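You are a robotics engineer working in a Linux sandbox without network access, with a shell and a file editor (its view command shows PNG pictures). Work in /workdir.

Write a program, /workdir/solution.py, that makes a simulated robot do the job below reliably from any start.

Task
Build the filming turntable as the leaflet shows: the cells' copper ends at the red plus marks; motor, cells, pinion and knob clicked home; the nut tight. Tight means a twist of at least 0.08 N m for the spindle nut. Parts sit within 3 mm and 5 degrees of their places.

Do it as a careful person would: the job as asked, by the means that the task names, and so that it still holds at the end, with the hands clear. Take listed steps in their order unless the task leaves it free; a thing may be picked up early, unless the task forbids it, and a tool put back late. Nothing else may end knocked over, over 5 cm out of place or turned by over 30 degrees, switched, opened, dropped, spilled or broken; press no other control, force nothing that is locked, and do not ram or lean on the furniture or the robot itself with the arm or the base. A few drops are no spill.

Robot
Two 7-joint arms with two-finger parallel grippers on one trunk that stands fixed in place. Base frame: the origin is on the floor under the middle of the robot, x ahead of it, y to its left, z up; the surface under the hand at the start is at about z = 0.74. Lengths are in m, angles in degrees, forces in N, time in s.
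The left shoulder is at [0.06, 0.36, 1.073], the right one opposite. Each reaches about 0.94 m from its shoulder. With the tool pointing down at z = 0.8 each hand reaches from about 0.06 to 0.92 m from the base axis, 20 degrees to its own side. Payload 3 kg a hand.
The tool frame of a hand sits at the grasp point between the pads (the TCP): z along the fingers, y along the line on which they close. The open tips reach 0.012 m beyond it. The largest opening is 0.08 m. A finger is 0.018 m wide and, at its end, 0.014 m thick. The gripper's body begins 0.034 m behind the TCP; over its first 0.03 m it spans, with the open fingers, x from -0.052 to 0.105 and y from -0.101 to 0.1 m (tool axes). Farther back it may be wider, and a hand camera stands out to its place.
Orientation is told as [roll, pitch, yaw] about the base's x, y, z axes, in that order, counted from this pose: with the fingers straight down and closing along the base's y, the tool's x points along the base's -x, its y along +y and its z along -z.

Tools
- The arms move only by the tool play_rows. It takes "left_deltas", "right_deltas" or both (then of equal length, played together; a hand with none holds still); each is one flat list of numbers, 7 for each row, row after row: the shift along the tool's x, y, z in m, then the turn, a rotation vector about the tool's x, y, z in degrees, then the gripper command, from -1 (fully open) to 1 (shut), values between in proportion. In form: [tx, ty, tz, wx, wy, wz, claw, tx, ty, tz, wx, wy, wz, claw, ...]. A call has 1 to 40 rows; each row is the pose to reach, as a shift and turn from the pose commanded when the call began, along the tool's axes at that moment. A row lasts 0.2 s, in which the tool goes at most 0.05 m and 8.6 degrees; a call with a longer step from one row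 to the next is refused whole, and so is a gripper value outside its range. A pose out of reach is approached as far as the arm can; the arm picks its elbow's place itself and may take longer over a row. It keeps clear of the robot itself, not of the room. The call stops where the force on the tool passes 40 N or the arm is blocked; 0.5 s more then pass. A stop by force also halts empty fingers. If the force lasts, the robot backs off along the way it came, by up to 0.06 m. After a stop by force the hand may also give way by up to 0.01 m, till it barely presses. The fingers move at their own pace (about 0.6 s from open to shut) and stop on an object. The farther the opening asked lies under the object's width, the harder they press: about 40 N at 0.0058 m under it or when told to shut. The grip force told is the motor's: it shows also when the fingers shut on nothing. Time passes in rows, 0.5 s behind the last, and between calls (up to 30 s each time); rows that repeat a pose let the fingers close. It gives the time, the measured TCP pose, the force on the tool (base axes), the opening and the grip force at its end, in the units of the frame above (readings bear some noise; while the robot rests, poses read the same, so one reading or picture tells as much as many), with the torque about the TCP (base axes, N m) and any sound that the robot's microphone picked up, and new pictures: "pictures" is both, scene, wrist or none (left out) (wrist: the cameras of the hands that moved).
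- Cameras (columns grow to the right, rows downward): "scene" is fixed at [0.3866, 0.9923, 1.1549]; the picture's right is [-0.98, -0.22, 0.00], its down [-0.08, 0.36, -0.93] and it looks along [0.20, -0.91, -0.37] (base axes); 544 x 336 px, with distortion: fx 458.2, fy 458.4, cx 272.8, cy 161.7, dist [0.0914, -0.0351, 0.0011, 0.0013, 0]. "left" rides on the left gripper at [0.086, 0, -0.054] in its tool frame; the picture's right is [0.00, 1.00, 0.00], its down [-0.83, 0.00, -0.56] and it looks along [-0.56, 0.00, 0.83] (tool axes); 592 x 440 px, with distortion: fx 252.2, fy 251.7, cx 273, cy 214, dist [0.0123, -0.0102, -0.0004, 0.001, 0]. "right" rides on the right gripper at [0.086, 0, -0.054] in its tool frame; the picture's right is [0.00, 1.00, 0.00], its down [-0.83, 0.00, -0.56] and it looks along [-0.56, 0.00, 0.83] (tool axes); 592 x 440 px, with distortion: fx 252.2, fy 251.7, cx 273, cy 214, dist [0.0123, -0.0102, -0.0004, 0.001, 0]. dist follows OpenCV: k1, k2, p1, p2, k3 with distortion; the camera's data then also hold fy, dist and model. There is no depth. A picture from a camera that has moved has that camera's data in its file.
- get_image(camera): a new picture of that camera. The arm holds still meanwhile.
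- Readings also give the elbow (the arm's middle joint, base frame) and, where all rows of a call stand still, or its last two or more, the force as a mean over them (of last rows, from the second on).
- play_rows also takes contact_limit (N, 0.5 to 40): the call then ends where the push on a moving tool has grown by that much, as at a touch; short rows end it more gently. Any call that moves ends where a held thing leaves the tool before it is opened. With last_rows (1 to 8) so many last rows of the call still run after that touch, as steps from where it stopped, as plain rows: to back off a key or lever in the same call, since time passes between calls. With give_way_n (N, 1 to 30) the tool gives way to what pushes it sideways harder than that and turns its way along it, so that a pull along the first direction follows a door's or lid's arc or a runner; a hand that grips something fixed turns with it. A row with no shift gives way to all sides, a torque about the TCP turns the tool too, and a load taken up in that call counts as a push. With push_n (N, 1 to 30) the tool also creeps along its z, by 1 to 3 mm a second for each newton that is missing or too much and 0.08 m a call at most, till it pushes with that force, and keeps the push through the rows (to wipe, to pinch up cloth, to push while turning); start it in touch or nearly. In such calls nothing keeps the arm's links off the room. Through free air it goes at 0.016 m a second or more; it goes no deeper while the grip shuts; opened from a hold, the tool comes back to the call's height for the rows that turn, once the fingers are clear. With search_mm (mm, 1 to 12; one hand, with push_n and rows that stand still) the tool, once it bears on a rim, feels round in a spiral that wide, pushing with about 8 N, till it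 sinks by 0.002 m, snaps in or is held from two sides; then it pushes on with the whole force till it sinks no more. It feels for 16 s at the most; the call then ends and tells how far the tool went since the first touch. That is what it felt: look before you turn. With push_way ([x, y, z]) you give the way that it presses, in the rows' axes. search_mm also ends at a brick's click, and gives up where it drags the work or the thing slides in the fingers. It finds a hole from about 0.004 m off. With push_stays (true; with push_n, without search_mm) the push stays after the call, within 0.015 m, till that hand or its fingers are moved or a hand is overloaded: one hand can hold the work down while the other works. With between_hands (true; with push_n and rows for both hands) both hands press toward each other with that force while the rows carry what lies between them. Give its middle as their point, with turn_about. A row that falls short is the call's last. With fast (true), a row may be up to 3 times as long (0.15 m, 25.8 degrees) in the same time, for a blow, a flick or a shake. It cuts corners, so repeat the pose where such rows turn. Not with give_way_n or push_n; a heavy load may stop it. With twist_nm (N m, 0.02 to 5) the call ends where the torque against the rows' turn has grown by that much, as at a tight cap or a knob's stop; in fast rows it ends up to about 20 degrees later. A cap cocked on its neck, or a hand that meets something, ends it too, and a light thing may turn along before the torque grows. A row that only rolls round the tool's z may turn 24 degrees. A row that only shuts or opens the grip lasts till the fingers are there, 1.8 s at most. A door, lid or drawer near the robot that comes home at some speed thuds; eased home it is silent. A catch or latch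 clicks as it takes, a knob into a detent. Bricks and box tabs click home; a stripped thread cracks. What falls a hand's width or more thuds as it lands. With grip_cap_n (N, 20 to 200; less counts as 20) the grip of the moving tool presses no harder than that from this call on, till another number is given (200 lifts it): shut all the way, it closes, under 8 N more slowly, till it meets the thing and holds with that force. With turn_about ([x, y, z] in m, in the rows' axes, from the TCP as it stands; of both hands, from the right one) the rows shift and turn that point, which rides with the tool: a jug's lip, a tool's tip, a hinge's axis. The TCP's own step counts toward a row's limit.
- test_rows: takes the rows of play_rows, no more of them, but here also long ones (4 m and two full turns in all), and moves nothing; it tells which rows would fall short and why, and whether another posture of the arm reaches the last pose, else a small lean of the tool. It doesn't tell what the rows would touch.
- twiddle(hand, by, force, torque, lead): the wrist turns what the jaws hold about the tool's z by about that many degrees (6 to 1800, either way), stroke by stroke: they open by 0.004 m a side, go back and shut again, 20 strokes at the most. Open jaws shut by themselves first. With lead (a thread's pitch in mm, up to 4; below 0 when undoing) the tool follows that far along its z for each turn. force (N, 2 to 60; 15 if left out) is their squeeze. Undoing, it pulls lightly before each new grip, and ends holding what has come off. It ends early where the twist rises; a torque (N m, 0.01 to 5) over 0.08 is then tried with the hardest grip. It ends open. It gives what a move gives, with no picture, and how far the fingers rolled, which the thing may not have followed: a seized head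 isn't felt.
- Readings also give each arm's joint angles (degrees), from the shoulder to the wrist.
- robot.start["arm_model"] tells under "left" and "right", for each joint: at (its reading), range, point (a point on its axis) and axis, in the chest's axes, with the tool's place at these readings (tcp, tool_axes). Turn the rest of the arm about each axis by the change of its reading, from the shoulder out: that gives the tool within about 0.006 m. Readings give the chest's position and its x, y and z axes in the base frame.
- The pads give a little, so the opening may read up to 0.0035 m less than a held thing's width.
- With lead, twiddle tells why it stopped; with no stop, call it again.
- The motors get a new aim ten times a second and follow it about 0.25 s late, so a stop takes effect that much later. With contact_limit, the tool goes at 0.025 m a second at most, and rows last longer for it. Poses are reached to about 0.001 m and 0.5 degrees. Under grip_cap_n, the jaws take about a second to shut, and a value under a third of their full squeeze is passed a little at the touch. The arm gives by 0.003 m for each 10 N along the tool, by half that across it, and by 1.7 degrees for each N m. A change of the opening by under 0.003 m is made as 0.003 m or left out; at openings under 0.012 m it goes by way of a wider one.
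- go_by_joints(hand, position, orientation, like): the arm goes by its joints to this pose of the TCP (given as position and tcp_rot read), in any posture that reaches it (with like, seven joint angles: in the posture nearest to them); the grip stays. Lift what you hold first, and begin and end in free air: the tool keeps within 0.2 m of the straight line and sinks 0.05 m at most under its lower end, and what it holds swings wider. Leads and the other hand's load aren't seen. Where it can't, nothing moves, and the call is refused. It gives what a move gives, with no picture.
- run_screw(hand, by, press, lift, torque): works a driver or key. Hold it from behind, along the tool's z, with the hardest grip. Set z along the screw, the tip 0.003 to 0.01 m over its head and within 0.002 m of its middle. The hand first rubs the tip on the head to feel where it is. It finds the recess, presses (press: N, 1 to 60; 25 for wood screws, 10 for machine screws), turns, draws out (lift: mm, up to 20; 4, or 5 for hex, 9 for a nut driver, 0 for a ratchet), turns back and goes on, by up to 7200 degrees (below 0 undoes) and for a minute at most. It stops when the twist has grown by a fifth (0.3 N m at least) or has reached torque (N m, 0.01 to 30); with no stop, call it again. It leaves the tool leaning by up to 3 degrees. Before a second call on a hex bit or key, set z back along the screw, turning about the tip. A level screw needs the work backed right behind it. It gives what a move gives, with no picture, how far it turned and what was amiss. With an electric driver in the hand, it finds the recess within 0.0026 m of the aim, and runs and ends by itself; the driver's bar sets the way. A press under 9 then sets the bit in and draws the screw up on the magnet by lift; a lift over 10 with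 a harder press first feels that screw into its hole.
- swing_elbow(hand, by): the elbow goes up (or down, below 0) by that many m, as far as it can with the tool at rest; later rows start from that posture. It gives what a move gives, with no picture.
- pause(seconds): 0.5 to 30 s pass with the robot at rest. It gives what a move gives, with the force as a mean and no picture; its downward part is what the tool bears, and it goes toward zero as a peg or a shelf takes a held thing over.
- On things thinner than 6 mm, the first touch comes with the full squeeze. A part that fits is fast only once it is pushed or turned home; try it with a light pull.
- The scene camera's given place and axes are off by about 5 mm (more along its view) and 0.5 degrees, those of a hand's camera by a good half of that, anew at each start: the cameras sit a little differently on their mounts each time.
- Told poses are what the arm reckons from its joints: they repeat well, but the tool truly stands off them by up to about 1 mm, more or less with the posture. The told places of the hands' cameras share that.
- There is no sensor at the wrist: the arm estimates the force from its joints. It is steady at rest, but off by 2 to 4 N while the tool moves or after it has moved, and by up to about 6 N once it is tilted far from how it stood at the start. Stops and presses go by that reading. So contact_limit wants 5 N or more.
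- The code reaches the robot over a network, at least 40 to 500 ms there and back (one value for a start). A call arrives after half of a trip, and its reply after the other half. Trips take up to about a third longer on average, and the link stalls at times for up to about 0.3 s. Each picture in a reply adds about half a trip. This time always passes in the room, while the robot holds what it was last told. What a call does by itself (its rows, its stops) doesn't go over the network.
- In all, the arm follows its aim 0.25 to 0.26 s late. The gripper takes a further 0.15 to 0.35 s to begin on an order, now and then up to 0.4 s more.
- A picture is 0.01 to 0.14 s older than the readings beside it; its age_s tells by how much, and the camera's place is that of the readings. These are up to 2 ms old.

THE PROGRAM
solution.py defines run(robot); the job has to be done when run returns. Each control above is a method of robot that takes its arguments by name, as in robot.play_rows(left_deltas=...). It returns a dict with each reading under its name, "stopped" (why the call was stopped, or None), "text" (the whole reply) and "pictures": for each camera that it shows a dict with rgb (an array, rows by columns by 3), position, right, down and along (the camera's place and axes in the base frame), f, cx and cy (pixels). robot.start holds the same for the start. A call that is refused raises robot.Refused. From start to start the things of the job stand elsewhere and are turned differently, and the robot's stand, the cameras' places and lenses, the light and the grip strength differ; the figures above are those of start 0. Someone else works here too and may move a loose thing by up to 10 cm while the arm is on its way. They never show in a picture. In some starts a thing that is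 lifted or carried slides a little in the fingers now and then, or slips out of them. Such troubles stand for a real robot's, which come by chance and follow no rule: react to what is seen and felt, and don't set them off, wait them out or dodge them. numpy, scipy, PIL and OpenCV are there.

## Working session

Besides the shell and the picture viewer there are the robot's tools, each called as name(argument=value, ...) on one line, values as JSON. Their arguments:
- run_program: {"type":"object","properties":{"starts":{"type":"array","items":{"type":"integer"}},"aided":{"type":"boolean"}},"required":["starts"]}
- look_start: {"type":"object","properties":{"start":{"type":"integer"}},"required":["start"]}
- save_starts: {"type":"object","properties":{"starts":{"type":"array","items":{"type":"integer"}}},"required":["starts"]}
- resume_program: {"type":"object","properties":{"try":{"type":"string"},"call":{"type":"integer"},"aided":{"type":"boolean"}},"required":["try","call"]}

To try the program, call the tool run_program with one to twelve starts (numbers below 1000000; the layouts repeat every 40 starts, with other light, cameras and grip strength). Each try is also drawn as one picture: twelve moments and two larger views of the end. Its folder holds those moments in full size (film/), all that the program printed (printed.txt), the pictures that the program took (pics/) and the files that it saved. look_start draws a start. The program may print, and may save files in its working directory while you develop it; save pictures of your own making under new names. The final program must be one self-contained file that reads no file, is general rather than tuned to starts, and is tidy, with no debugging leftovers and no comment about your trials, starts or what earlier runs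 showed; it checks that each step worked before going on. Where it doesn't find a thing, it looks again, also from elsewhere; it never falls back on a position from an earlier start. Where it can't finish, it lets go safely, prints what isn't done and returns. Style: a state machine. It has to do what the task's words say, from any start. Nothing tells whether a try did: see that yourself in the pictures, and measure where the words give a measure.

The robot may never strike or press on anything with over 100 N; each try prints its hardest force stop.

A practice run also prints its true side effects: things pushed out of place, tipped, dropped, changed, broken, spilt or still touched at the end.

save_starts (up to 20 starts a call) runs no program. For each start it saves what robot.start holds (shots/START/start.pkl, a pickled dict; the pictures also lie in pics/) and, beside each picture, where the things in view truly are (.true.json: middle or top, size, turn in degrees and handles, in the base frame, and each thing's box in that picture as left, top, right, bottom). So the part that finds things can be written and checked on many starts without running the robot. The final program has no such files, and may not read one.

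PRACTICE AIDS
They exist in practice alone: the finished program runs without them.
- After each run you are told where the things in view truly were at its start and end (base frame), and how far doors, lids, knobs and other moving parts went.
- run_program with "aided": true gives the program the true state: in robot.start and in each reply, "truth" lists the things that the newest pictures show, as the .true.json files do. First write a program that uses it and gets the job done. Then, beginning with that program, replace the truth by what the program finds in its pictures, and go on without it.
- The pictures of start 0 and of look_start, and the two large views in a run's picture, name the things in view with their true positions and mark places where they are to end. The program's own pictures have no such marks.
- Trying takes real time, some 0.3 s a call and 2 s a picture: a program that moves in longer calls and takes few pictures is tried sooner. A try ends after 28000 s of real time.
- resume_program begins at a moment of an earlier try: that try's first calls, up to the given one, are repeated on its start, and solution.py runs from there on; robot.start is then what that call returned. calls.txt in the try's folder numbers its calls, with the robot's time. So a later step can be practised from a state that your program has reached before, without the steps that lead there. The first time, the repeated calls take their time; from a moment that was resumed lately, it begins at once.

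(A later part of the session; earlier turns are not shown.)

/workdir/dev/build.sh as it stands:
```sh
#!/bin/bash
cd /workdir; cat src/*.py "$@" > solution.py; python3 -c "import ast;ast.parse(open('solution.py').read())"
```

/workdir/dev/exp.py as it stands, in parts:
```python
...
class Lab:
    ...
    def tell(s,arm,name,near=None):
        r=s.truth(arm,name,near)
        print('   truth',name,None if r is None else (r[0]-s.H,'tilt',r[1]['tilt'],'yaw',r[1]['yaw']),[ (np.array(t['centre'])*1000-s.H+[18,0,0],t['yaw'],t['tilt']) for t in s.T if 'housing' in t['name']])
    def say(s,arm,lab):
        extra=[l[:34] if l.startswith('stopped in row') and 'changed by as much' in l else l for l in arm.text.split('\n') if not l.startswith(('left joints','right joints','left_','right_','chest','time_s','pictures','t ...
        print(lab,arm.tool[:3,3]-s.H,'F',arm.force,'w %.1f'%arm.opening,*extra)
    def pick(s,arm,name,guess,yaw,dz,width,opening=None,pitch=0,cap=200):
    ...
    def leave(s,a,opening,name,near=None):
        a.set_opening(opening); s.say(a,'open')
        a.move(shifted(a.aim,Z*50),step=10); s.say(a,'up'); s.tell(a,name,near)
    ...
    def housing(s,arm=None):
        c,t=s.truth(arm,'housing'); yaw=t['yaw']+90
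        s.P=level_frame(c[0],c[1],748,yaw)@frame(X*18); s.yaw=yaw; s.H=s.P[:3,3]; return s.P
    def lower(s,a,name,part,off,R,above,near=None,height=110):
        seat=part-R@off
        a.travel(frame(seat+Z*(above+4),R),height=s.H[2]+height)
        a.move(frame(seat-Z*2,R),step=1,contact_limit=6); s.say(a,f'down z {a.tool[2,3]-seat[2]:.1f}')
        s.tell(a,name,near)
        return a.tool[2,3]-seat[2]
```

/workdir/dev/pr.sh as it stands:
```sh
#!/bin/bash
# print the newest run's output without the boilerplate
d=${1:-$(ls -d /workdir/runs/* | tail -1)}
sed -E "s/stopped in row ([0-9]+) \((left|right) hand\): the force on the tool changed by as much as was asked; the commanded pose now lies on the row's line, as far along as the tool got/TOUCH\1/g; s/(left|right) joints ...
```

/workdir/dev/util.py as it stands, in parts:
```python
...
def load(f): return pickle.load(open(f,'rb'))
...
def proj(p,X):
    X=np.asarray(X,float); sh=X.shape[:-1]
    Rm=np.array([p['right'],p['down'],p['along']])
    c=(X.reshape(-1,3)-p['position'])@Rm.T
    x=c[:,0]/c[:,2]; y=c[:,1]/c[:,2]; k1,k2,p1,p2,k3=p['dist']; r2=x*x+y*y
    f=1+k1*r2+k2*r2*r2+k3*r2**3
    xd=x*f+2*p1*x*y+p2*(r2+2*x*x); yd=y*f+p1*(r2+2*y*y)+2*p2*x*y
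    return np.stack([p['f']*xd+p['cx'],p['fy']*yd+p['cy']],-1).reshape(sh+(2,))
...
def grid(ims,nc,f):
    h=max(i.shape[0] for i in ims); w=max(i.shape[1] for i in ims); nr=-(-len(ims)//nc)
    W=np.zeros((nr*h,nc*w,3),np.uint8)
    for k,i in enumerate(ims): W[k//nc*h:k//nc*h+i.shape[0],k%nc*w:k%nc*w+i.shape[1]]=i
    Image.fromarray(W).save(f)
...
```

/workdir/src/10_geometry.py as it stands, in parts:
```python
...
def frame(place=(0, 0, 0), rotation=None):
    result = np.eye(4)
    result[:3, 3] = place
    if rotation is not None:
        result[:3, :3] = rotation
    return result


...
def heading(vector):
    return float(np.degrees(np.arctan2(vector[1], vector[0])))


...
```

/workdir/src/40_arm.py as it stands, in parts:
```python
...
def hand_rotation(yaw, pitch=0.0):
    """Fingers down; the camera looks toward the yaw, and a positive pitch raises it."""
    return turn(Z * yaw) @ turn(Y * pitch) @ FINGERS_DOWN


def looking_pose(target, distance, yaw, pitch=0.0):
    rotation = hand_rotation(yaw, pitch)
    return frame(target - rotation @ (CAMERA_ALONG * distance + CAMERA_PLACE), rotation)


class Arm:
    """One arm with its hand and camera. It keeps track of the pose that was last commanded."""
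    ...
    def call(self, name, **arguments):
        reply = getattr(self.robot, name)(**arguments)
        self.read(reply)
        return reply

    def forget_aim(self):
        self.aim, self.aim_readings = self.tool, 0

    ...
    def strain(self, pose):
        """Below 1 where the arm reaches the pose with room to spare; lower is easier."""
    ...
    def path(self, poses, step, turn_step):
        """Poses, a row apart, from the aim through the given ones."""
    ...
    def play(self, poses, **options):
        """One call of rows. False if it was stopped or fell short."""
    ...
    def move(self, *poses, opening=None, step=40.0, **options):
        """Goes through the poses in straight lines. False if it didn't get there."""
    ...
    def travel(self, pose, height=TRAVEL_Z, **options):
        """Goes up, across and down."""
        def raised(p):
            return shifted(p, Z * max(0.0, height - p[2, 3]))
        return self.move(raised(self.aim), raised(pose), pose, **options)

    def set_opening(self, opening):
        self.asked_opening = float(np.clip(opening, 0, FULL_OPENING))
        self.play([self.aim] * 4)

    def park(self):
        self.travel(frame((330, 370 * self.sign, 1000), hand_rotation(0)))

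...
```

resume_program(try="015_start8", call=245, aided=true)

```text
start 8: the program ran to its end; ended at 591 s after 11 calls; force stops 0; side effects: none; picture: runs/016_start8/film.png
truly, at the start (base frame, m): small gear middle [0.554, -0.246, 0.754], turned -139.0 degrees; large gear middle [0.694, -0.305, 0.755], turned -90.0 degrees; orange roller middle [0.771, 0.116, 0.756], turned 32.0 degrees; orange roller middle [0.732, 0.149, 0.756], turned -45.0 degrees; orange roller middle [0.803, 0.01, 0.756], turned -170.0 degrees; black platter middle [0.67, 0.346, 0.763], turned 170.0 degrees; display plinth middle [0.777, -0.223, 0.764], turned -58.0 degrees; gear motor middle [0.504, -0.207, 0.761], turned -5.0 degrees; green cell middle [0.473, 0.172, 0.752], turned 164.0 degrees; green cell middle [0.595, 0.16, 0.759], turned -90.0 degrees; brass pinion middle [0.62, -0.155, 0.759], turned -90.0 degrees; speed knob middle [0.459, -0.327, 0.748], turned 30.0 degrees; spindle nut middle [0.62, -0.379, 0.754], turned -117.0 degrees; turntable housing middle [0.607, -0.005, 0.78], turned -90.0 degrees; blue kit board middle [0.655, -0.005, 0.753], turned -90.0 degrees
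truly, at the end (base frame, m): small gear middle [0.641, -0.048, 0.778], turned -138.0 degrees; large gear middle [0.623, -0.007, 0.779], turned -89.0 degrees; orange roller middle [0.626, 0.063, 0.778], turned -93.0 degrees; orange roller middle [0.732, 0.149, 0.756], turned -45.0 degrees; orange roller middle [0.682, -0.045, 0.778], turned 147.0 degrees; black platter middle [0.623, -0.007, 0.794], turned 166.0 degrees; display plinth middle [0.777, -0.223, 0.764], turned -58.0 degrees; gear motor middle [0.621, -0.059, 0.767], turned -6.0 degrees; green cell middle [0.669, 0.009, 0.765], turned -93.0 degrees; green cell middle [0.579, 0.013, 0.765], turned -93.0 degrees; brass pinion middle [0.621, -0.059, 0.777], turned -92.0 degrees; speed knob middle [0.515, -0.002, 0.778], turned 29.0 degrees; spindle nut middle [0.623, -0.007, 0.809], turned -119.0 degrees; turntable housing middle [0.605, -0.006, 0.78], turned -93.0 degrees; blue kit board middle [0.655, -0.005, 0.753], turned -90.0 degrees; turntable leaflet middle [0.925, -0.005, 0.873], turned -90.0 degrees
.   0.3  3.6] w 25.0
twiddle 180 t=426.7 [-0.7  0.7 75.7] F [-1.6  0.1 -1.2] w 39.2 fingers rolled: 180.0 strokes: 2
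[-0.1, 0.1, -60.1] [0.03, -0.08, 0.04] ['left_mean force', 'right_mean force', 'fingers rolled', 'strokes']
   truth nut (array([ 0. , -0.4, 68. ]), 'tilt', 0, 'yaw', 61.0) [(array([ 0. ,  0.6, 32. ]), -92.0, 0)]
time_s: 426.7
left_position: [0.3297, 0.3692, 1.001]
left_tcp_rot: [0.2, 0.1, 0.0]
left_ft_force: [1.0, -1.5, 0.6]
left_mean force: [1.0, -1.43, 0.66]
left_torque: [0.18, 0.13, -0.03]
left_gripper_width: 0.0496
left_grasp_force: 0.0
left_joint angles: [28.8, -56.9, -33.7, 169.9, -30.9, 65.6, 22.7]
left_elbow: [-0.117, 0.5099, 1.3029]
right_position: [0.6223, -0.0059, 0.8237]
right_tcp_rot: [-0.1, 0.1, -60.1]
right_ft_force: [-1.6, -0.2, -1.1]
right_mean force: [-1.62, 0.13, -1.23]
right_torque: [0.03, -0.08, 0.04]
right_gripper_width: 0.0392
right_grasp_force: 0.1
right_joint angles: [35.0, 39.0, -3.1, 100.1, 3.2, 41.1, 90.3]
right_elbow: [0.2781, -0.2129, 1.2668]
chest position: [-0.0001, -0.0, 1.0729]
chest axes: [[1.0, 0.0, 0.0], [0.0, 1.0, 0.0], [0.0, 0.0, 1.0]]
fingers rolled: 180.0
strokes: 2
twiddle 360 t=455.4 [ 0.2 -0.6 74.7] F [ 0.7  0.7 -0. ] w 39.2 fingers rolled: 360.0 strokes: 3
[-0.1, 0.0, -60.3] [-0.12, -0.01, -0.1] ['left_mean force', 'right_mean force', 'fingers rolled', 'strokes']
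   truth nut (array([ 0. , -0.4, 67. ]), 'tilt', 0, 'yaw', 61.0) [(array([ 0. ,  0.6, 32. ]), -92.0, 0)]
twiddle 720 t=506.4 [ 0.1 -0.1 72. ] F [0.6 1.1 0.4] w 39.2 fingers rolled: 720.0 strokes: 5
[0.4, 0.3, -60.8] [-0.06, 0.08, -0.07] ['left_mean force', 'right_mean force', 'fingers rolled', 'strokes']
   truth nut (array([ 0. , -0.4, 64. ]), 'tilt', 0, 'yaw', 59.0) [(array([ 0. ,  0.6, 32. ]), -92.0, 0)]
twiddle 1080 t=578.2 [ 0.1 -0.7 68.7] F [-1.4  0.9  1.5] w 39.4 fingers rolled: 897.0 strokes: 7 stopped: the twist at the wrist rose to the torque asked for
[0.8, 0.0, -11.1] [-0.16, -0.13, -0.01] ['left_mean force', 'right_mean force', 'fingers rolled', 'strokes']
   truth nut (array([ 0. , -0.4, 61. ]), 'tilt', 0, 'yaw', -118.0) [(array([ 0. ,  0.6, 32. ]), -92.0, 0)]
twiddle 720 t=591.0 [ 0.5 -0.7 68.7] F [-0.6  0.1  0.5] w 38.4 fingers rolled: 0.0 strokes: 2 stopped: the twist at the wrist rose to the torque asked for
[0.5, -0.1, -11.8] [-0.05, -0.1, 0.06] ['left_mean force', 'right_mean force', 'fingers rolled', 'strokes']
   truth nut (array([ 0. , -0.4, 61. ]), 'tilt', 0, 'yaw', -119.0) [(array([ 0. ,  0.6, 32. ]), -93.0, 0)]
```

```bash
cd /workdir; dev/pr.sh | cut -c1-900; tail -1 $(ls -d runs/* | tail -1)/calls.txt
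```

```text
push [ 0.2 -1.1 76.5] F [-0.   0.3  3.6] w 25.0
twiddle 180 t=426.7 [-0.7  0.7 75.7] F [-1.6  0.1 -1.2] w 39.2 fingers rolled: 180.0 strokes: 2
[-0.1, 0.1, -60.1] [0.03, -0.08, 0.04] ['left_mean force', 'right_mean force', 'fingers rolled', 'strokes']
   truth nut (([ 0. , -0.4, 68. ]), 'tilt', 0, 'yaw', 61.0) [(([ 0. ,  0.6, 32. ]), -92.0, 0)]
time_s: 426.7
left_position: [0.3297, 0.3692, 1.001]
left_tcp_rot: [0.2, 0.1, 0.0]
left_ft_force: [1.0, -1.5, 0.6]
left_mean force: [1.0, -1.43, 0.66]
left_torque: [0.18, 0.13, -0.03]
left_gripper_width: 0.0496
left_grasp_force: 0.0
left_joint angles: [28.8, -56.9, -33.7, 169.9, -30.9, 65.6, 22.7]
left_elbow: [-0.117, 0.5099, 1.3029]
right_position: [0.6223, -0.0059, 0.8237]
right_tcp_rot: [-0.1, 0.1, -60.1]
right_ft_force: [-1.6, -0.2, -1.1]
right_mean force: [-1.62, 0.13, -1.23]
right_torque: [0.03, -0.08, 0.04]
right_gripper_width: 0.0392
right_grasp_force: 0.1
right_joint angles: [35.0, 39.0, -3.1, 100.1, 3.2, 41.1, 90.3]
right_elbow: [0.2781, -0.2129, 1.2668]
chest position: [-0.0001, -0.0, 1.0729]
chest axes: [[1.0, 0.0, 0.0], [0.0, 1.0, 0.0], [0.0, 0.0, 1.0]]
fingers rolled: 180.0
strokes: 2
twiddle 360 t=455.4 [ 0.2 -0.6 74.7] F [ 0.7  0.7 -0. ] w 39.2 fingers rolled: 360.0 strokes: 3
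[-0.1, 0.0, -60.3] [-0.12, -0.01, -0.1] ['left_mean force', 'right_mean force', 'fingers rolled', 'strokes']
   truth nut (([ 0. , -0.4, 67. ]), 'tilt', 0, 'yaw', 61.0) [(([ 0. ,  0.6, 32. ]), -92.0, 0)]
twiddle 720 t=506.4 [ 0.1 -0.1 72. ] F [0.6 1.1 0.4] w 39.2 fingers rolled: 720.0 strokes: 5
[0.4, 0.3, -60.8] [-0.06, 0.08, -0.07] ['left_mean force', 'right_mean force', 'fingers rolled', 'strokes']
   truth nut (([ 0. , -0.4, 64. ]), 'tilt', 0, 'yaw', 59.0) [(([ 0. ,  0.6, 32. ]), -92.0, 0)]
twiddle 1080 t=578.2 [ 0.1 -0.7 68.7] F [-1.4  0.9  1.5] w 39.4 fingers rolled: 897.0 strokes: 7 stopped: the twist at the wrist rose to the torque asked for
[0.8, 0.0, -11.1] [-0.16, -0.13, -0.01] ['left_mean force', 'right_mean force', 'fingers rolled', 'strokes']
   truth nut (([ 0. , -0.4, 61. ]), 'tilt', 0, 'yaw', -118.0) [(([ 0. ,  0.6, 32. ]), -92.0, 0)]
twiddle 720 t=591.0 [ 0.5 -0.7 68.7] F [-0.6  0.1  0.5] w 38.4 fingers rolled: 0.0 strokes: 2 stopped: the twist at the wrist rose to the torque asked for
[0.5, -0.1, -11.8] [-0.05, -0.1, 0.06] ['left_mean force', 'right_mean force', 'fingers rolled', 'strokes']
   truth nut (([ 0. , -0.4, 61. ]), 'tilt', 0, 'yaw', -119.0) [(([ 0. ,  0.6, 32. ]), -93.0, 0)]
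256 591.1 s get_image
```

```bash
cd /workdir
cat > tmp/e.py <<'E'
def run(robot):
    b=Lab(robot,(623,-6.6)); H=b.H
    a=b.R
    a.move(frame(a.tool[:3,3],hand_rotation(60)))
    a.asked_opening=0; a.play([a.aim]*6); b.say(a,'shut')
    a.play([a.aim]*8,push_n=15); b.say(a,'push')
    for nm in (0.08,0.12,0.16,0.2,0.3,0.45,0.7,1.0):
        rows=[]
        for i in range(1,21): rows+=[0,0,0,0,0,1.5*i,1]
        t0=robot.pause(seconds=0.6)['right_torque']
        r=a.call('play_rows',right_deltas=rows,push_n=15,twist_nm=nm); a.forget_aim(); b.say(a,f'twist {nm}'); print('    ',t0,r['right_tcp_rot'],r['right_torque'],robot.pause(seconds=0.6)['right_torque'])
        b.tell(a,'nut')
        if 'heard' in a.text: break
        a.set_opening(34); a.set_opening(0); a.play([a.aim]*8,push_n=15)
    b.leave(a,40,'nut')
    off=b.pick(a,'plinth',(777,-223,764),0,14,56,opening=76)
    b.housing()
    z=b.lower(a,'plinth',b.H+[0,0,60],off,hand_rotation(0),26,height=150)
    b.leave(a,76,'plinth')
E
dev/build.sh dev/exp.py tmp/e.py
```

```text
(no output)
```

resume_program(try="016_start8", call=256, aided=true)

```text
start 8: the program ran to its end; ended at 723 s after 79 calls; force stops 0; side effects: none; picture: runs/017_start8/film.png
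truly, at the start (base frame, m): small gear middle [0.554, -0.246, 0.754], turned -139.0 degrees; large gear middle [0.694, -0.305, 0.755], turned -90.0 degrees; orange roller middle [0.771, 0.116, 0.756], turned 32.0 degrees; orange roller middle [0.732, 0.149, 0.756], turned -45.0 degrees; orange roller middle [0.803, 0.01, 0.756], turned -170.0 degrees; black platter middle [0.67, 0.346, 0.763], turned 170.0 degrees; display plinth middle [0.777, -0.223, 0.764], turned -58.0 degrees; gear motor middle [0.504, -0.207, 0.761], turned -5.0 degrees; green cell middle [0.473, 0.172, 0.752], turned 164.0 degrees; green cell middle [0.595, 0.16, 0.759], turned -90.0 degrees; brass pinion middle [0.62, -0.155, 0.759], turned -90.0 degrees; speed knob middle [0.459, -0.327, 0.748], turned 30.0 degrees; spindle nut middle [0.62, -0.379, 0.754], turned -117.0 degrees; turntable housing middle [0.607, -0.005, 0.78], turned -90.0 degrees; blue kit board middle [0.655, -0.005, 0.753], turned -90.0 degrees
truly, at the end (base frame, m): orange roller middle [0.724, 0.153, 0.756], turned -45.0 degrees; black platter middle [0.613, -0.001, 0.794], turned 171.0 degrees; display plinth middle [0.613, -0.001, 0.806], turned -58.0 degrees; speed knob middle [0.505, 0.002, 0.778], turned 30.0 degrees; spindle nut middle [0.613, -0.001, 0.809], turned -115.0 degrees; turntable housing middle [0.595, -0.001, 0.78], turned -92.0 degrees; blue kit board middle [0.647, 0.0, 0.753], turned -90.0 degrees; turntable leaflet middle [0.925, -0.005, 0.873], turned -90.0 degrees
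t asked; the commanded pose is now the measured one
     [-0.17, 0.0, 0.11] [-0.6, -0.4, 58.9] [-0.06, -0.12, 0.02] [-0.05, -0.1, 0.02]
   truth nut (array([ 0. , -0.4, 61. ]), 'tilt', 0, 'yaw', -119.0) [(array([ 0. ,  0.6, 32. ]), -92.0, 0)]
twist 0.2 [ 0.7  0.1 67.9] F [-1.5  2.4  1.7] w 24.2 stopped in row 2 (right hand): the torque grew by the amount asked; the commanded pose is now the measured one
     [-0.13, -0.04, 0.19] [-0.6, -0.6, 58.8] [-0.24, -0.13, 0.04] [-0.21, -0.12, 0.07]
   truth nut (array([ 0. , -0.4, 61. ]), 'tilt', 0, 'yaw', -119.0) [(array([ 1. ,  0.6, 32. ]), -92.0, 0)]
twist 0.3 [ 2.5  1.4 67.9] F [-1.4 -0.1  2.1] w 25.0 stopped in row 13 (right hand): the torque grew by the amount asked; the commanded pose is now the measured one
     [-0.26, -0.07, 0.19] [-0.3, -0.9, 41.2] [-0.18, -0.09, 0.18] [-0.17, -0.07, 0.17]
   truth nut (array([ 1. , -0.4, 61. ]), 'tilt', 0, 'yaw', -119.0) [(array([ 1. ,  0.6, 32. ]), -93.0, 0)]
twist 0.45 [ 7.9  1.4 67.7] F [ 7.8 -1.9 13. ] w 24.6
     [-0.26, 0.04, 0.2] [0.2, -1.6, 12.0] [-0.33, 0.1, 0.31] [-0.3, 0.11, 0.28]
   truth nut (array([ 1. , -0.4, 61. ]), 'tilt', 0, 'yaw', -119.0) [(array([ 1. ,  0.6, 32. ]), -93.0, 0)]
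twist 0.7 [11.5 -0.2 66.4] F [-1.  -2.   0.7] w 0.0 stopped in row 17 (right hand): the held thing left the tool; the commanded pose is now the measured one
     [-0.18, 0.19, 0.21] [0.2, -1.1, -10.7] [0.02, -0.07, 0.09] [0.04, -0.09, 0.08]
   truth nut (array([-10. ,   4.6,  61. ]), 'tilt', 0, 'yaw', -115.0) [(array([-10. ,   5.6,  32. ]), -92.0, 0)]
twist 1.0 [14.8 -3.9 66.4] F [ -1.7 -11.   14.5] w 0.0
     [-0.19, -0.14, 0.17] [0.4, -1.0, -40.5] [-0.36, 0.05, 0.19] [-0.33, 0.03, 0.18]
   truth nut (array([-10. ,   4.6,  61. ]), 'tilt', 0, 'yaw', -115.0) [(array([-10. ,   5.6,  32. ]), -92.0, 0)]
open [15.  -3.6 66.4] F [-1.   1.9  0.8] w 40.0
up [ 14.5  -3.8 109.5] F [-0.3  1.1  0.6] w 40.0
   truth nut (array([-10. ,   5.6,  61. ]), 'tilt', 0, 'yaw', -115.0) [(array([-10. ,   5.6,  32. ]), -92.0, 0)]
grip plinth [ 146.1 -212.3   30.1] F [-2.1  0.6  1.1] w 55.2
   in hand [-0.6 -0.  14.7] 0 w 55.199999999999996
down z -2.2 [-0.6  0.3 72.5] F [-0.6  1.8 -0.2] w 55.2
   truth plinth (array([ 0. ,  0.6, 58. ]), 'tilt', 0, 'yaw', -58.0) [(array([ 0. ,  0.6, 32. ]), -92.0, 0)]
open [-0.6  0.3 72.6] F [-0.6  1.8  0.2] w 76.2
up [  0.    0.7 122.3] F [-1.1  0.  -0.2] w 76.2
   truth plinth (array([ 0. ,  0.6, 58. ]), 'tilt', 0, 'yaw', -58.0) [(array([ 0. ,  0.6, 32. ]), -92.0, 0)]
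```

```bash
cd /workdir; dev/pr.sh | cut -c1-300; tail -1 $(ls -d runs/* | tail -1)/calls.txt
```

```text
shut [ 0.4 -0.6 68.8] F [-1.7 -0.4 -1.6] w 24.0
push [ 0.5 -0.6 68.8] F [-8.  -5.  14.3] w 24.0
twist 0.08 [ 0.6 -0.4 68.6] F [-1.7  0.2  0.6] w 24.0 stopped in row 2 (right hand): the torque grew by the amount asked; the commanded pose is now the measured one
     [0.06, -0.04, 0.12] [-0.1, 0.0, 59.9] [-0.13, -0.07, -0.03] [-0.12, -0.06, -0.02]
   truth nut (([ 0. , -0.4, 61. ]), 'tilt', 0, 'yaw', -119.0) [(([ 0. ,  0.6, 32. ]), -93.0, 0)]
twist 0.12 [ 0.5 -0.2 68.1] F [-1.2 -0.5 -0.6] w 24.2 stopped in row 2 (right hand): the torque grew by the amount asked; the commanded pose is now the measured one
     [-0.2, -0.04, 0.17] [-0.3, -0.2, 59.3] [-0.04, -0.04, -0.05] [-0.04, -0.05, -0.03]
   truth nut (([ 0. , -0.4, 61. ]), 'tilt', 0, 'yaw', -119.0) [(([ 0. ,  0.6, 32. ]), -93.0, 0)]
twist 0.16 [ 0.6  0.  67.9] F [-1.5  0.4  2.3] w 24.2 stopped in row 2 (right hand): the torque grew by the amount asked; the commanded pose is now the measured one
     [-0.17, 0.0, 0.11] [-0.6, -0.4, 58.9] [-0.06, -0.12, 0.02] [-0.05, -0.1, 0.02]
   truth nut (([ 0. , -0.4, 61. ]), 'tilt', 0, 'yaw', -119.0) [(([ 0. ,  0.6, 32. ]), -92.0, 0)]
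twist 0.2 [ 0.7  0.1 67.9] F [-1.5  2.4  1.7] w 24.2 stopped in row 2 (right hand): the torque grew by the amount asked; the commanded pose is now the measured one
     [-0.13, -0.04, 0.19] [-0.6, -0.6, 58.8] [-0.24, -0.13, 0.04] [-0.21, -0.12, 0.07]
   truth nut (([ 0. , -0.4, 61. ]), 'tilt', 0, 'yaw', -119.0) [(([ 1. ,  0.6, 32. ]), -92.0, 0)]
twist 0.3 [ 2.5  1.4 67.9] F [-1.4 -0.1  2.1] w 25.0 stopped in row 13 (right hand): the torque grew by the amount asked; the commanded pose is now the measured one
     [-0.26, -0.07, 0.19] [-0.3, -0.9, 41.2] [-0.18, -0.09, 0.18] [-0.17, -0.07, 0.17]
   truth nut (([ 1. , -0.4, 61. ]), 'tilt', 0, 'yaw', -119.0) [(([ 1. ,  0.6, 32. ]), -93.0, 0)]
twist 0.45 [ 7.9  1.4 67.7] F [ 7.8 -1.9 13. ] w 24.6
     [-0.26, 0.04, 0.2] [0.2, -1.6, 12.0] [-0.33, 0.1, 0.31] [-0.3, 0.11, 0.28]
   truth nut (([ 1. , -0.4, 61. ]), 'tilt', 0, 'yaw', -119.0) [(([ 1. ,  0.6, 32. ]), -93.0, 0)]
twist 0.7 [11.5 -0.2 66.4] F [-1.  -2.   0.7] w 0.0 stopped in row 17 (right hand): the held thing left the tool; the commanded pose is now the measured one
     [-0.18, 0.19, 0.21] [0.2, -1.1, -10.7] [0.02, -0.07, 0.09] [0.04, -0.09, 0.08]
   truth nut (([-10. ,   4.6,  61. ]), 'tilt', 0, 'yaw', -115.0) [(([-10. ,   5.6,  32. ]), -92.0, 0)]
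twist 1.0 [14.8 -3.9 66.4] F [ -1.7 -11.   14.5] w 0.0
     [-0.19, -0.14, 0.17] [0.4, -1.0, -40.5] [-0.36, 0.05, 0.19] [-0.33, 0.03, 0.18]
   truth nut (([-10. ,   4.6,  61. ]), 'tilt', 0, 'yaw', -115.0) [(([-10. ,   5.6,  32. ]), -92.0, 0)]
open [15.  -3.6 66.4] F [-1.   1.9  0.8] w 40.0
up [ 14.5  -3.8 109.5] F [-0.3  1.1  0.6] w 40.0
   truth nut (([-10. ,   5.6,  61. ]), 'tilt', 0, 'yaw', -115.0) [(([-10. ,   5.6,  32. ]), -92.0, 0)]
grip plinth [ 146.1 -212.3   30.1] F [-2.1  0.6  1.1] w 55.2
   in hand [-0.6 -0.  14.7] 0 w 55.199999999999996
down z -2.2 [-0.6  0.3 72.5] F [-0.6  1.8 -0.2] w 55.2
   truth plinth (([ 0. ,  0.6, 58. ]), 'tilt', 0, 'yaw', -58.0) [(([ 0. ,  0.6, 32. ]), -92.0, 0)]
open [-0.6  0.3 72.6] F [-0.6  1.8  0.2] w 76.2
up [  0.    0.7 122.3] F [-1.1  0.  -0.2] w 76.2
   truth plinth (([ 0. ,  0.6, 58. ]), 'tilt', 0, 'yaw', -58.0) [(([ 0. ,  0.6, 32. ]), -92.0, 0)]
335 722.9 s get_image
```

```bash
cd /workdir
cat > dev/collect.py <<'E'

import pickle
NAMES={'gear motor':'motor','green cell':'cell','brass pinion':'pinion','small gear':'small gear','large gear':'large gear','orange roller':'roller','speed knob':'knob','black platter':'platter','spindle nut':'nut','display plinth':'plinth'}
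def run(robot):
    arms={s:Arm(robot,s) for s in ('left','right')}
    data=[]; truth={}
    def shot(arm,tag):
        r=robot.get_image(camera=arm.side)
        data.append(dict(tag=tag,side=arm.side,picture=r['pictures'][arm.side],tool=arm.tool,opening=arm.opening,truth=r['truth']))
        return r['truth']
    seen=list(robot.start['truth'])
    for side,other in (('right','left'),('left','right')):
        arm=arms[side]; arms[other].park()
        for x,y in ((480,280),(720,280),(700,0) if side=='right' else (480,0)):
            if not arm.move(frame((x,y*arm.sign,1010),hand_rotation(0,12))): print('short survey',x,y,arm.text[-300:])
            seen=shot(arm,'survey')+seen
        H=np.array([t for t in seen if 'housing' in t['name']][0]['centre'])*1000+[18,0,-20]
        az=heading(H-arm.shoulder)
        for yaw,pitch,d in ((-40,0,190),(20,0,230),(80,20,200),(150,0,190)):
            if not arm.move(looking_pose(H,d,az-arm.sign*yaw,pitch)): print('short',side,yaw,arm.strain(looking_pose(H,d,az-arm.sign*yaw,pitch)))
            shot(arm,'housing')
        want=['gear motor','brass pinion','small gear','large gear','speed knob','spindle nut','display plinth'] if side=='right' else ['green cell','orange roller','black platter']
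        for n in want:
            done=[]
            for t in seen:
                c=np.array(t['centre'])*1000
                if t['name']!=n or any(np.linalg.norm(c-o)<15 for o in done) or len(done)>={'green cell':2,'orange roller':2}.get(n,1): continue
                done.append(c); az=heading(c-arm.shoulder)
                for k,dy in enumerate((-40,40)):
                    d=200 if 'platter' in n else 160 if 'plinth' in n else 140
                    for pitch,dd in ((0,0),(-10,15),(-20,40),(-25,90),(-28,150)):
                        p=looking_pose(c,d+dd,az+dy,pitch)
                        if arm.strain(p)<1: break
                    ok=arm.travel(p,height=850) if k==0 else arm.move(p)
                    if not ok: print('short',n,arm.strain(p),arm.stopped)
                    shot(arm,(NAMES[n],c))
    pickle.dump(data,open('data.pkl','wb'))
E
dev/build.sh dev/collect.py
```

```text
(no output)
```

run_program(starts=[12,39,14,31], aided=true)

```text
start 12: the program ran to its end; ended at 133 s after 79 calls; force stops 0; side effects: none; picture: runs/018_start12/film.png
truly, at the start (base frame, m): small gear middle [0.456, -0.153, 0.746], turned 171.0 degrees; large gear middle [0.655, -0.345, 0.755], turned 66.0 degrees; orange roller middle [0.751, 0.081, 0.756], turned -110.0 degrees; orange roller middle [0.747, -0.036, 0.756], turned -62.0 degrees; orange roller middle [0.718, 0.197, 0.756], turned 25.0 degrees; black platter middle [0.712, 0.429, 0.759], turned -83.0 degrees; display plinth middle [0.709, -0.095, 0.764], turned 84.0 degrees; gear motor middle [0.511, -0.085, 0.761], turned 115.0 degrees; green cell middle [0.514, 0.224, 0.755], turned 103.0 degrees; green cell middle [0.595, 0.21, 0.759], turned -90.0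 degrees; brass pinion middle [0.62, -0.105, 0.759], turned -90.0 degrees; speed knob middle [0.475, -0.236, 0.751], turned 96.0 degrees; spindle nut middle [0.704, -0.272, 0.754], turned 12.0 degrees; turntable housing middle [0.607, 0.045, 0.78], turned -90.0 degrees; blue kit board middle [0.655, 0.045, 0.753], turned -90.0 degrees; turntable leaflet middle [0.928, 0.029, 0.873], turned -89.0 degrees
truly, at the end (base frame, m): small gear middle [0.456, -0.153, 0.746], turned 171.0 degrees; large gear middle [0.655, -0.345, 0.755], turned 66.0 degrees; orange roller middle [0.747, -0.036, 0.756], turned -62.0 degrees; orange roller middle [0.718, 0.197, 0.756], turned 25.0 degrees; black platter middle [0.712, 0.429, 0.759], turned -83.0 degrees; display plinth middle [0.709, -0.095, 0.764], turned 84.0 degrees; gear motor middle [0.511, -0.085, 0.761], turned 115.0 degrees; green cell middle [0.514, 0.224, 0.755], turned 103.0 degrees; green cell middle [0.595, 0.21, 0.759], turned -90.0 degrees; brass pinion middle [0.62, -0.105, 0.759], turned -90.0 degrees; speed knob middle [0.475, -0.236, 0.751], turned 96.0 degrees; spindle nut middle [0.704, -0.272, 0.754], turned 12.0 degrees; blue kit board middle [0.655, 0.045, 0.753], turned -90.0 degrees; turntable housing middle [0.607, 0.045, 0.78], turned -90.0 degrees; turntable leaflet middle [0.928, 0.029, 0.873], turned -89.0 degrees

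start 39: the program ran to its end; ended at 126 s after 79 calls; force stops 0; side effects: none; picture: runs/018_start39/film.png
truly, at the start (base frame, m): small gear middle [0.597, -0.284, 0.754], turned 41.0 degrees; large gear middle [0.73, -0.28, 0.762], turned -90.0 degrees; orange roller middle [0.797, -0.17, 0.756], turned 9.0 degrees; orange roller middle [0.842, 0.016, 0.756], turned -65.0 degrees; orange roller middle [0.853, -0.034, 0.756], turned 152.0 degrees; black platter middle [0.79, 0.247, 0.763], turned -90.0 degrees; display plinth middle [0.836, -0.239, 0.764], turned 16.0 degrees; gear motor middle [0.702, -0.347, 0.761], turned -43.0 degrees; green cell middle [0.645, 0.11, 0.759], turned -90.0 degrees; green cell middle [0.695, 0.11, 0.759], turned -90.0 degrees; brass pinion middle [0.72, -0.205, 0.759], turned -90.0 degrees; speed knob middle [0.611, -0.422, 0.756], turned -29.0 degrees; spindle nut middle [0.74, -0.461, 0.751], turned 153.0 degrees; turntable housing middle [0.707, -0.055, 0.78], turned -90.0 degrees; blue kit board middle [0.755, -0.055, 0.753], turned -90.0 degrees
truly, at the end (base frame, m): small gear middle [0.597, -0.284, 0.754], turned 41.0 degrees; large gear middle [0.73, -0.28, 0.762], turned -90.0 degrees; orange roller middle [0.797, -0.17, 0.756], turned 9.0 degrees; orange roller middle [0.842, 0.016, 0.756], turned -65.0 degrees; black platter middle [0.79, 0.247, 0.763], turned -90.0 degrees; display plinth middle [0.836, -0.239, 0.764], turned 16.0 degrees; gear motor middle [0.702, -0.347, 0.761], turned -43.0 degrees; green cell middle [0.645, 0.11, 0.759], turned -90.0 degrees; green cell middle [0.695, 0.11, 0.759], turned -90.0 degrees; brass pinion middle [0.72, -0.205, 0.759],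 turned -90.0 degrees; speed knob middle [0.611, -0.422, 0.756], turned -29.0 degrees; spindle nut middle [0.74, -0.461, 0.751], turned 153.0 degrees; blue kit board middle [0.755, -0.055, 0.753], turned -90.0 degrees; turntable housing middle [0.707, -0.055, 0.78], turned -90.0 degrees; turntable leaflet middle [1.025, -0.055, 0.873], turned -90.0 degrees

start 14: the program ran to its end; ended at 156 s after 79 calls; force stops 0; side effects: none; picture: runs/018_start14/film.png
truly, at the start (base frame, m): small gear middle [0.481, -0.186, 0.751], turned -5.0 degrees; large gear middle [0.619, -0.33, 0.755], turned 81.0 degrees; orange roller middle [0.793, -0.11, 0.756], turned 74.0 degrees; orange roller middle [0.752, 0.116, 0.756], turned 25.0 degrees; orange roller middle [0.794, -0.003, 0.756], turned -98.0 degrees; black platter middle [0.739, 0.36, 0.761], turned 37.0 degrees; display plinth middle [0.779, -0.196, 0.764], turned -86.0 degrees; gear motor middle [0.476, -0.266, 0.757], turned 79.0 degrees; green cell middle [0.534, 0.227, 0.755], turned -141.0 degrees; green cell middle [0.595, 0.16, 0.759], turned -90.0 degrees; brass pinion middle [0.62, -0.155, 0.759], turned -90.0 degrees; speed knob middle [0.522, -0.351, 0.756], turned -111.0 degrees; spindle nut middle [0.712, -0.292, 0.754], turned 11.0 degrees; turntable housing middle [0.607, -0.005, 0.78], turned -90.0 degrees; blue kit board middle [0.655, -0.005, 0.753], turned -90.0 degrees; turntable leaflet middle [0.929, -0.005, 0.873], turned -91.0 degrees
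truly, at the end (base frame, m): small gear middle [0.481, -0.186, 0.751], turned -5.0 degrees; large gear middle [0.619, -0.33, 0.755], turned 81.0 degrees; orange roller middle [0.793, -0.11, 0.756], turned 74.0 degrees; orange roller middle [0.752, 0.116, 0.756], turned 25.0 degrees; orange roller middle [0.794, -0.003, 0.756], turned -98.0 degrees; black platter middle [0.739, 0.36, 0.761], turned 37.0 degrees; display plinth middle [0.779, -0.196, 0.764], turned -86.0 degrees; gear motor middle [0.476, -0.266, 0.757], turned 79.0 degrees; green cell middle [0.534, 0.227, 0.755], turned -141.0 degrees; green cell middle [0.595, 0.16, 0.759], turned -90.0 degrees; brass pinion middle [0.62, -0.155, 0.759], turned -90.0 degrees; speed knob middle [0.522, -0.351, 0.756], turned -111.0 degrees; spindle nut middle [0.712, -0.292, 0.754], turned 11.0 degrees; blue kit board middle [0.655, -0.005, 0.753], turned -90.0 degrees; turntable housing middle [0.607, -0.005, 0.78], turned -90.0 degrees; turntable leaflet middle [0.929, -0.005, 0.873], turned -91.0 degrees

start 31: the program ran to its end; ended at 153 s after 79 calls; force stops 0; side effects: none; picture: runs/018_start31/film.png
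truly, at the start (base frame, m): small gear middle [0.544, -0.085, 0.754], turned -31.0 degrees; large gear middle [0.68, -0.13, 0.762], turned -90.0 degrees; orange roller middle [0.8, 0.164, 0.756], turned 106.0 degrees; orange roller middle [0.849, 0.273, 0.756], turned 11.0 degrees; orange roller middle [0.734, 0.307, 0.756], turned 44.0 degrees; black platter middle [0.735, 0.474, 0.759], turned 40.0 degrees; display plinth middle [0.759, -0.051, 0.764], turned 72.0 degrees; gear motor middle [0.553, -0.159, 0.761], turned 37.0 degrees; green cell middle [0.557, 0.337, 0.755], turned -92.0 degrees; green cell middle [0.645, 0.26, 0.759], turned -90.0 degrees; brass pinion middle [0.67, -0.055, 0.759], turned -90.0 degrees; speed knob middle [0.52, -0.276, 0.751], turned 95.0 degrees; spindle nut middle [0.807, -0.204, 0.754], turned 157.0 degrees; turntable housing middle [0.657, 0.095, 0.78], turned -90.0 degrees; blue kit board middle [0.705, 0.095, 0.753], turned -90.0 degrees
truly, at the end (base frame, m): small gear middle [0.544, -0.085, 0.754], turned -31.0 degrees; large gear middle [0.68, -0.13, 0.762], turned -90.0 degrees; orange roller middle [0.849, 0.273, 0.756], turned 11.0 degrees; orange roller middle [0.734, 0.307, 0.756], turned 44.0 degrees; black platter middle [0.735, 0.474, 0.759], turned 40.0 degrees; display plinth middle [0.759, -0.051, 0.764], turned 72.0 degrees; gear motor middle [0.553, -0.159, 0.761], turned 37.0 degrees; green cell middle [0.557, 0.337, 0.755], turned -92.0 degrees; green cell middle [0.645, 0.26, 0.759], turned -90.0 degrees; brass pinion middle [0.67, -0.055, 0.759], turned -90.0 degrees; speed knob middle [0.52, -0.276, 0.751], turned 95.0 degrees; spindle nut middle [0.807, -0.204, 0.754], turned 157.0 degrees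; blue kit board middle [0.705, 0.095, 0.753], turned -90.0 degrees; turntable housing middle [0.657, 0.095, 0.78], turned -90.0 degrees; turntable leaflet middle [0.975, 0.095, 0.873], turned -90.0 degrees
```

```bash
cd /workdir; ls -l --time-style=full-iso runs/018*/data.pkl
```

```text
-rw-r--r-- 1 agent agent 29807326 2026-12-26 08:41:37.462674799 +0000 runs/018_start12/data.pkl
-rw-r--r-- 1 agent agent 29807603 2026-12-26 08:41:54.846675532 +0000 runs/018_start14/data.pkl
-rw-r--r-- 1 agent agent 29806507 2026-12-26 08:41:49.942675325 +0000 runs/018_start31/data.pkl
-rw-r--r-- 1 agent agent 29803888 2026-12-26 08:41:29.190674450 +0000 runs/018_start39/data.pkl
```

```bash
cd /workdir; cat > tmp/a.py <<'E'
import sys; sys.path.insert(0,'dev')
from util import *
ims=[]
for r in ('011_start0','011_start7','018_start12','018_start39','018_start14','018_start31'):
    d=load(f'runs/{r}/data.pkl'); seen=set()
    for x in d:
        if isinstance(x['tag'],str) or x['tag'][0] in seen: continue
        seen.add(x['tag'][0])
        p=x['picture']; u,v=proj(p,x['tag'][1]/1000).astype(int); h={'platter':130,'plinth':65,'large gear':65,'cell':65}.get(x['tag'][0],44)
        c=cv2.getRectSubPix(p['rgb'],(2*h,2*h),(float(u),float(v)))[::-1,::-1]
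        ims.append(cv2.resize(c,(150,150),interpolation=cv2.INTER_CUBIC if h<75 else cv2.INTER_AREA))
grid(ims,10,'tmp/a.png')
d=load('runs/018_start14/data.pkl')
grid([x['picture']['rgb'][::-1,::-1] for x in d if x['tag']=='survey'],3,'tmp/b.png')
E
python3 tmp/a.py
```

```text
(no output)
```

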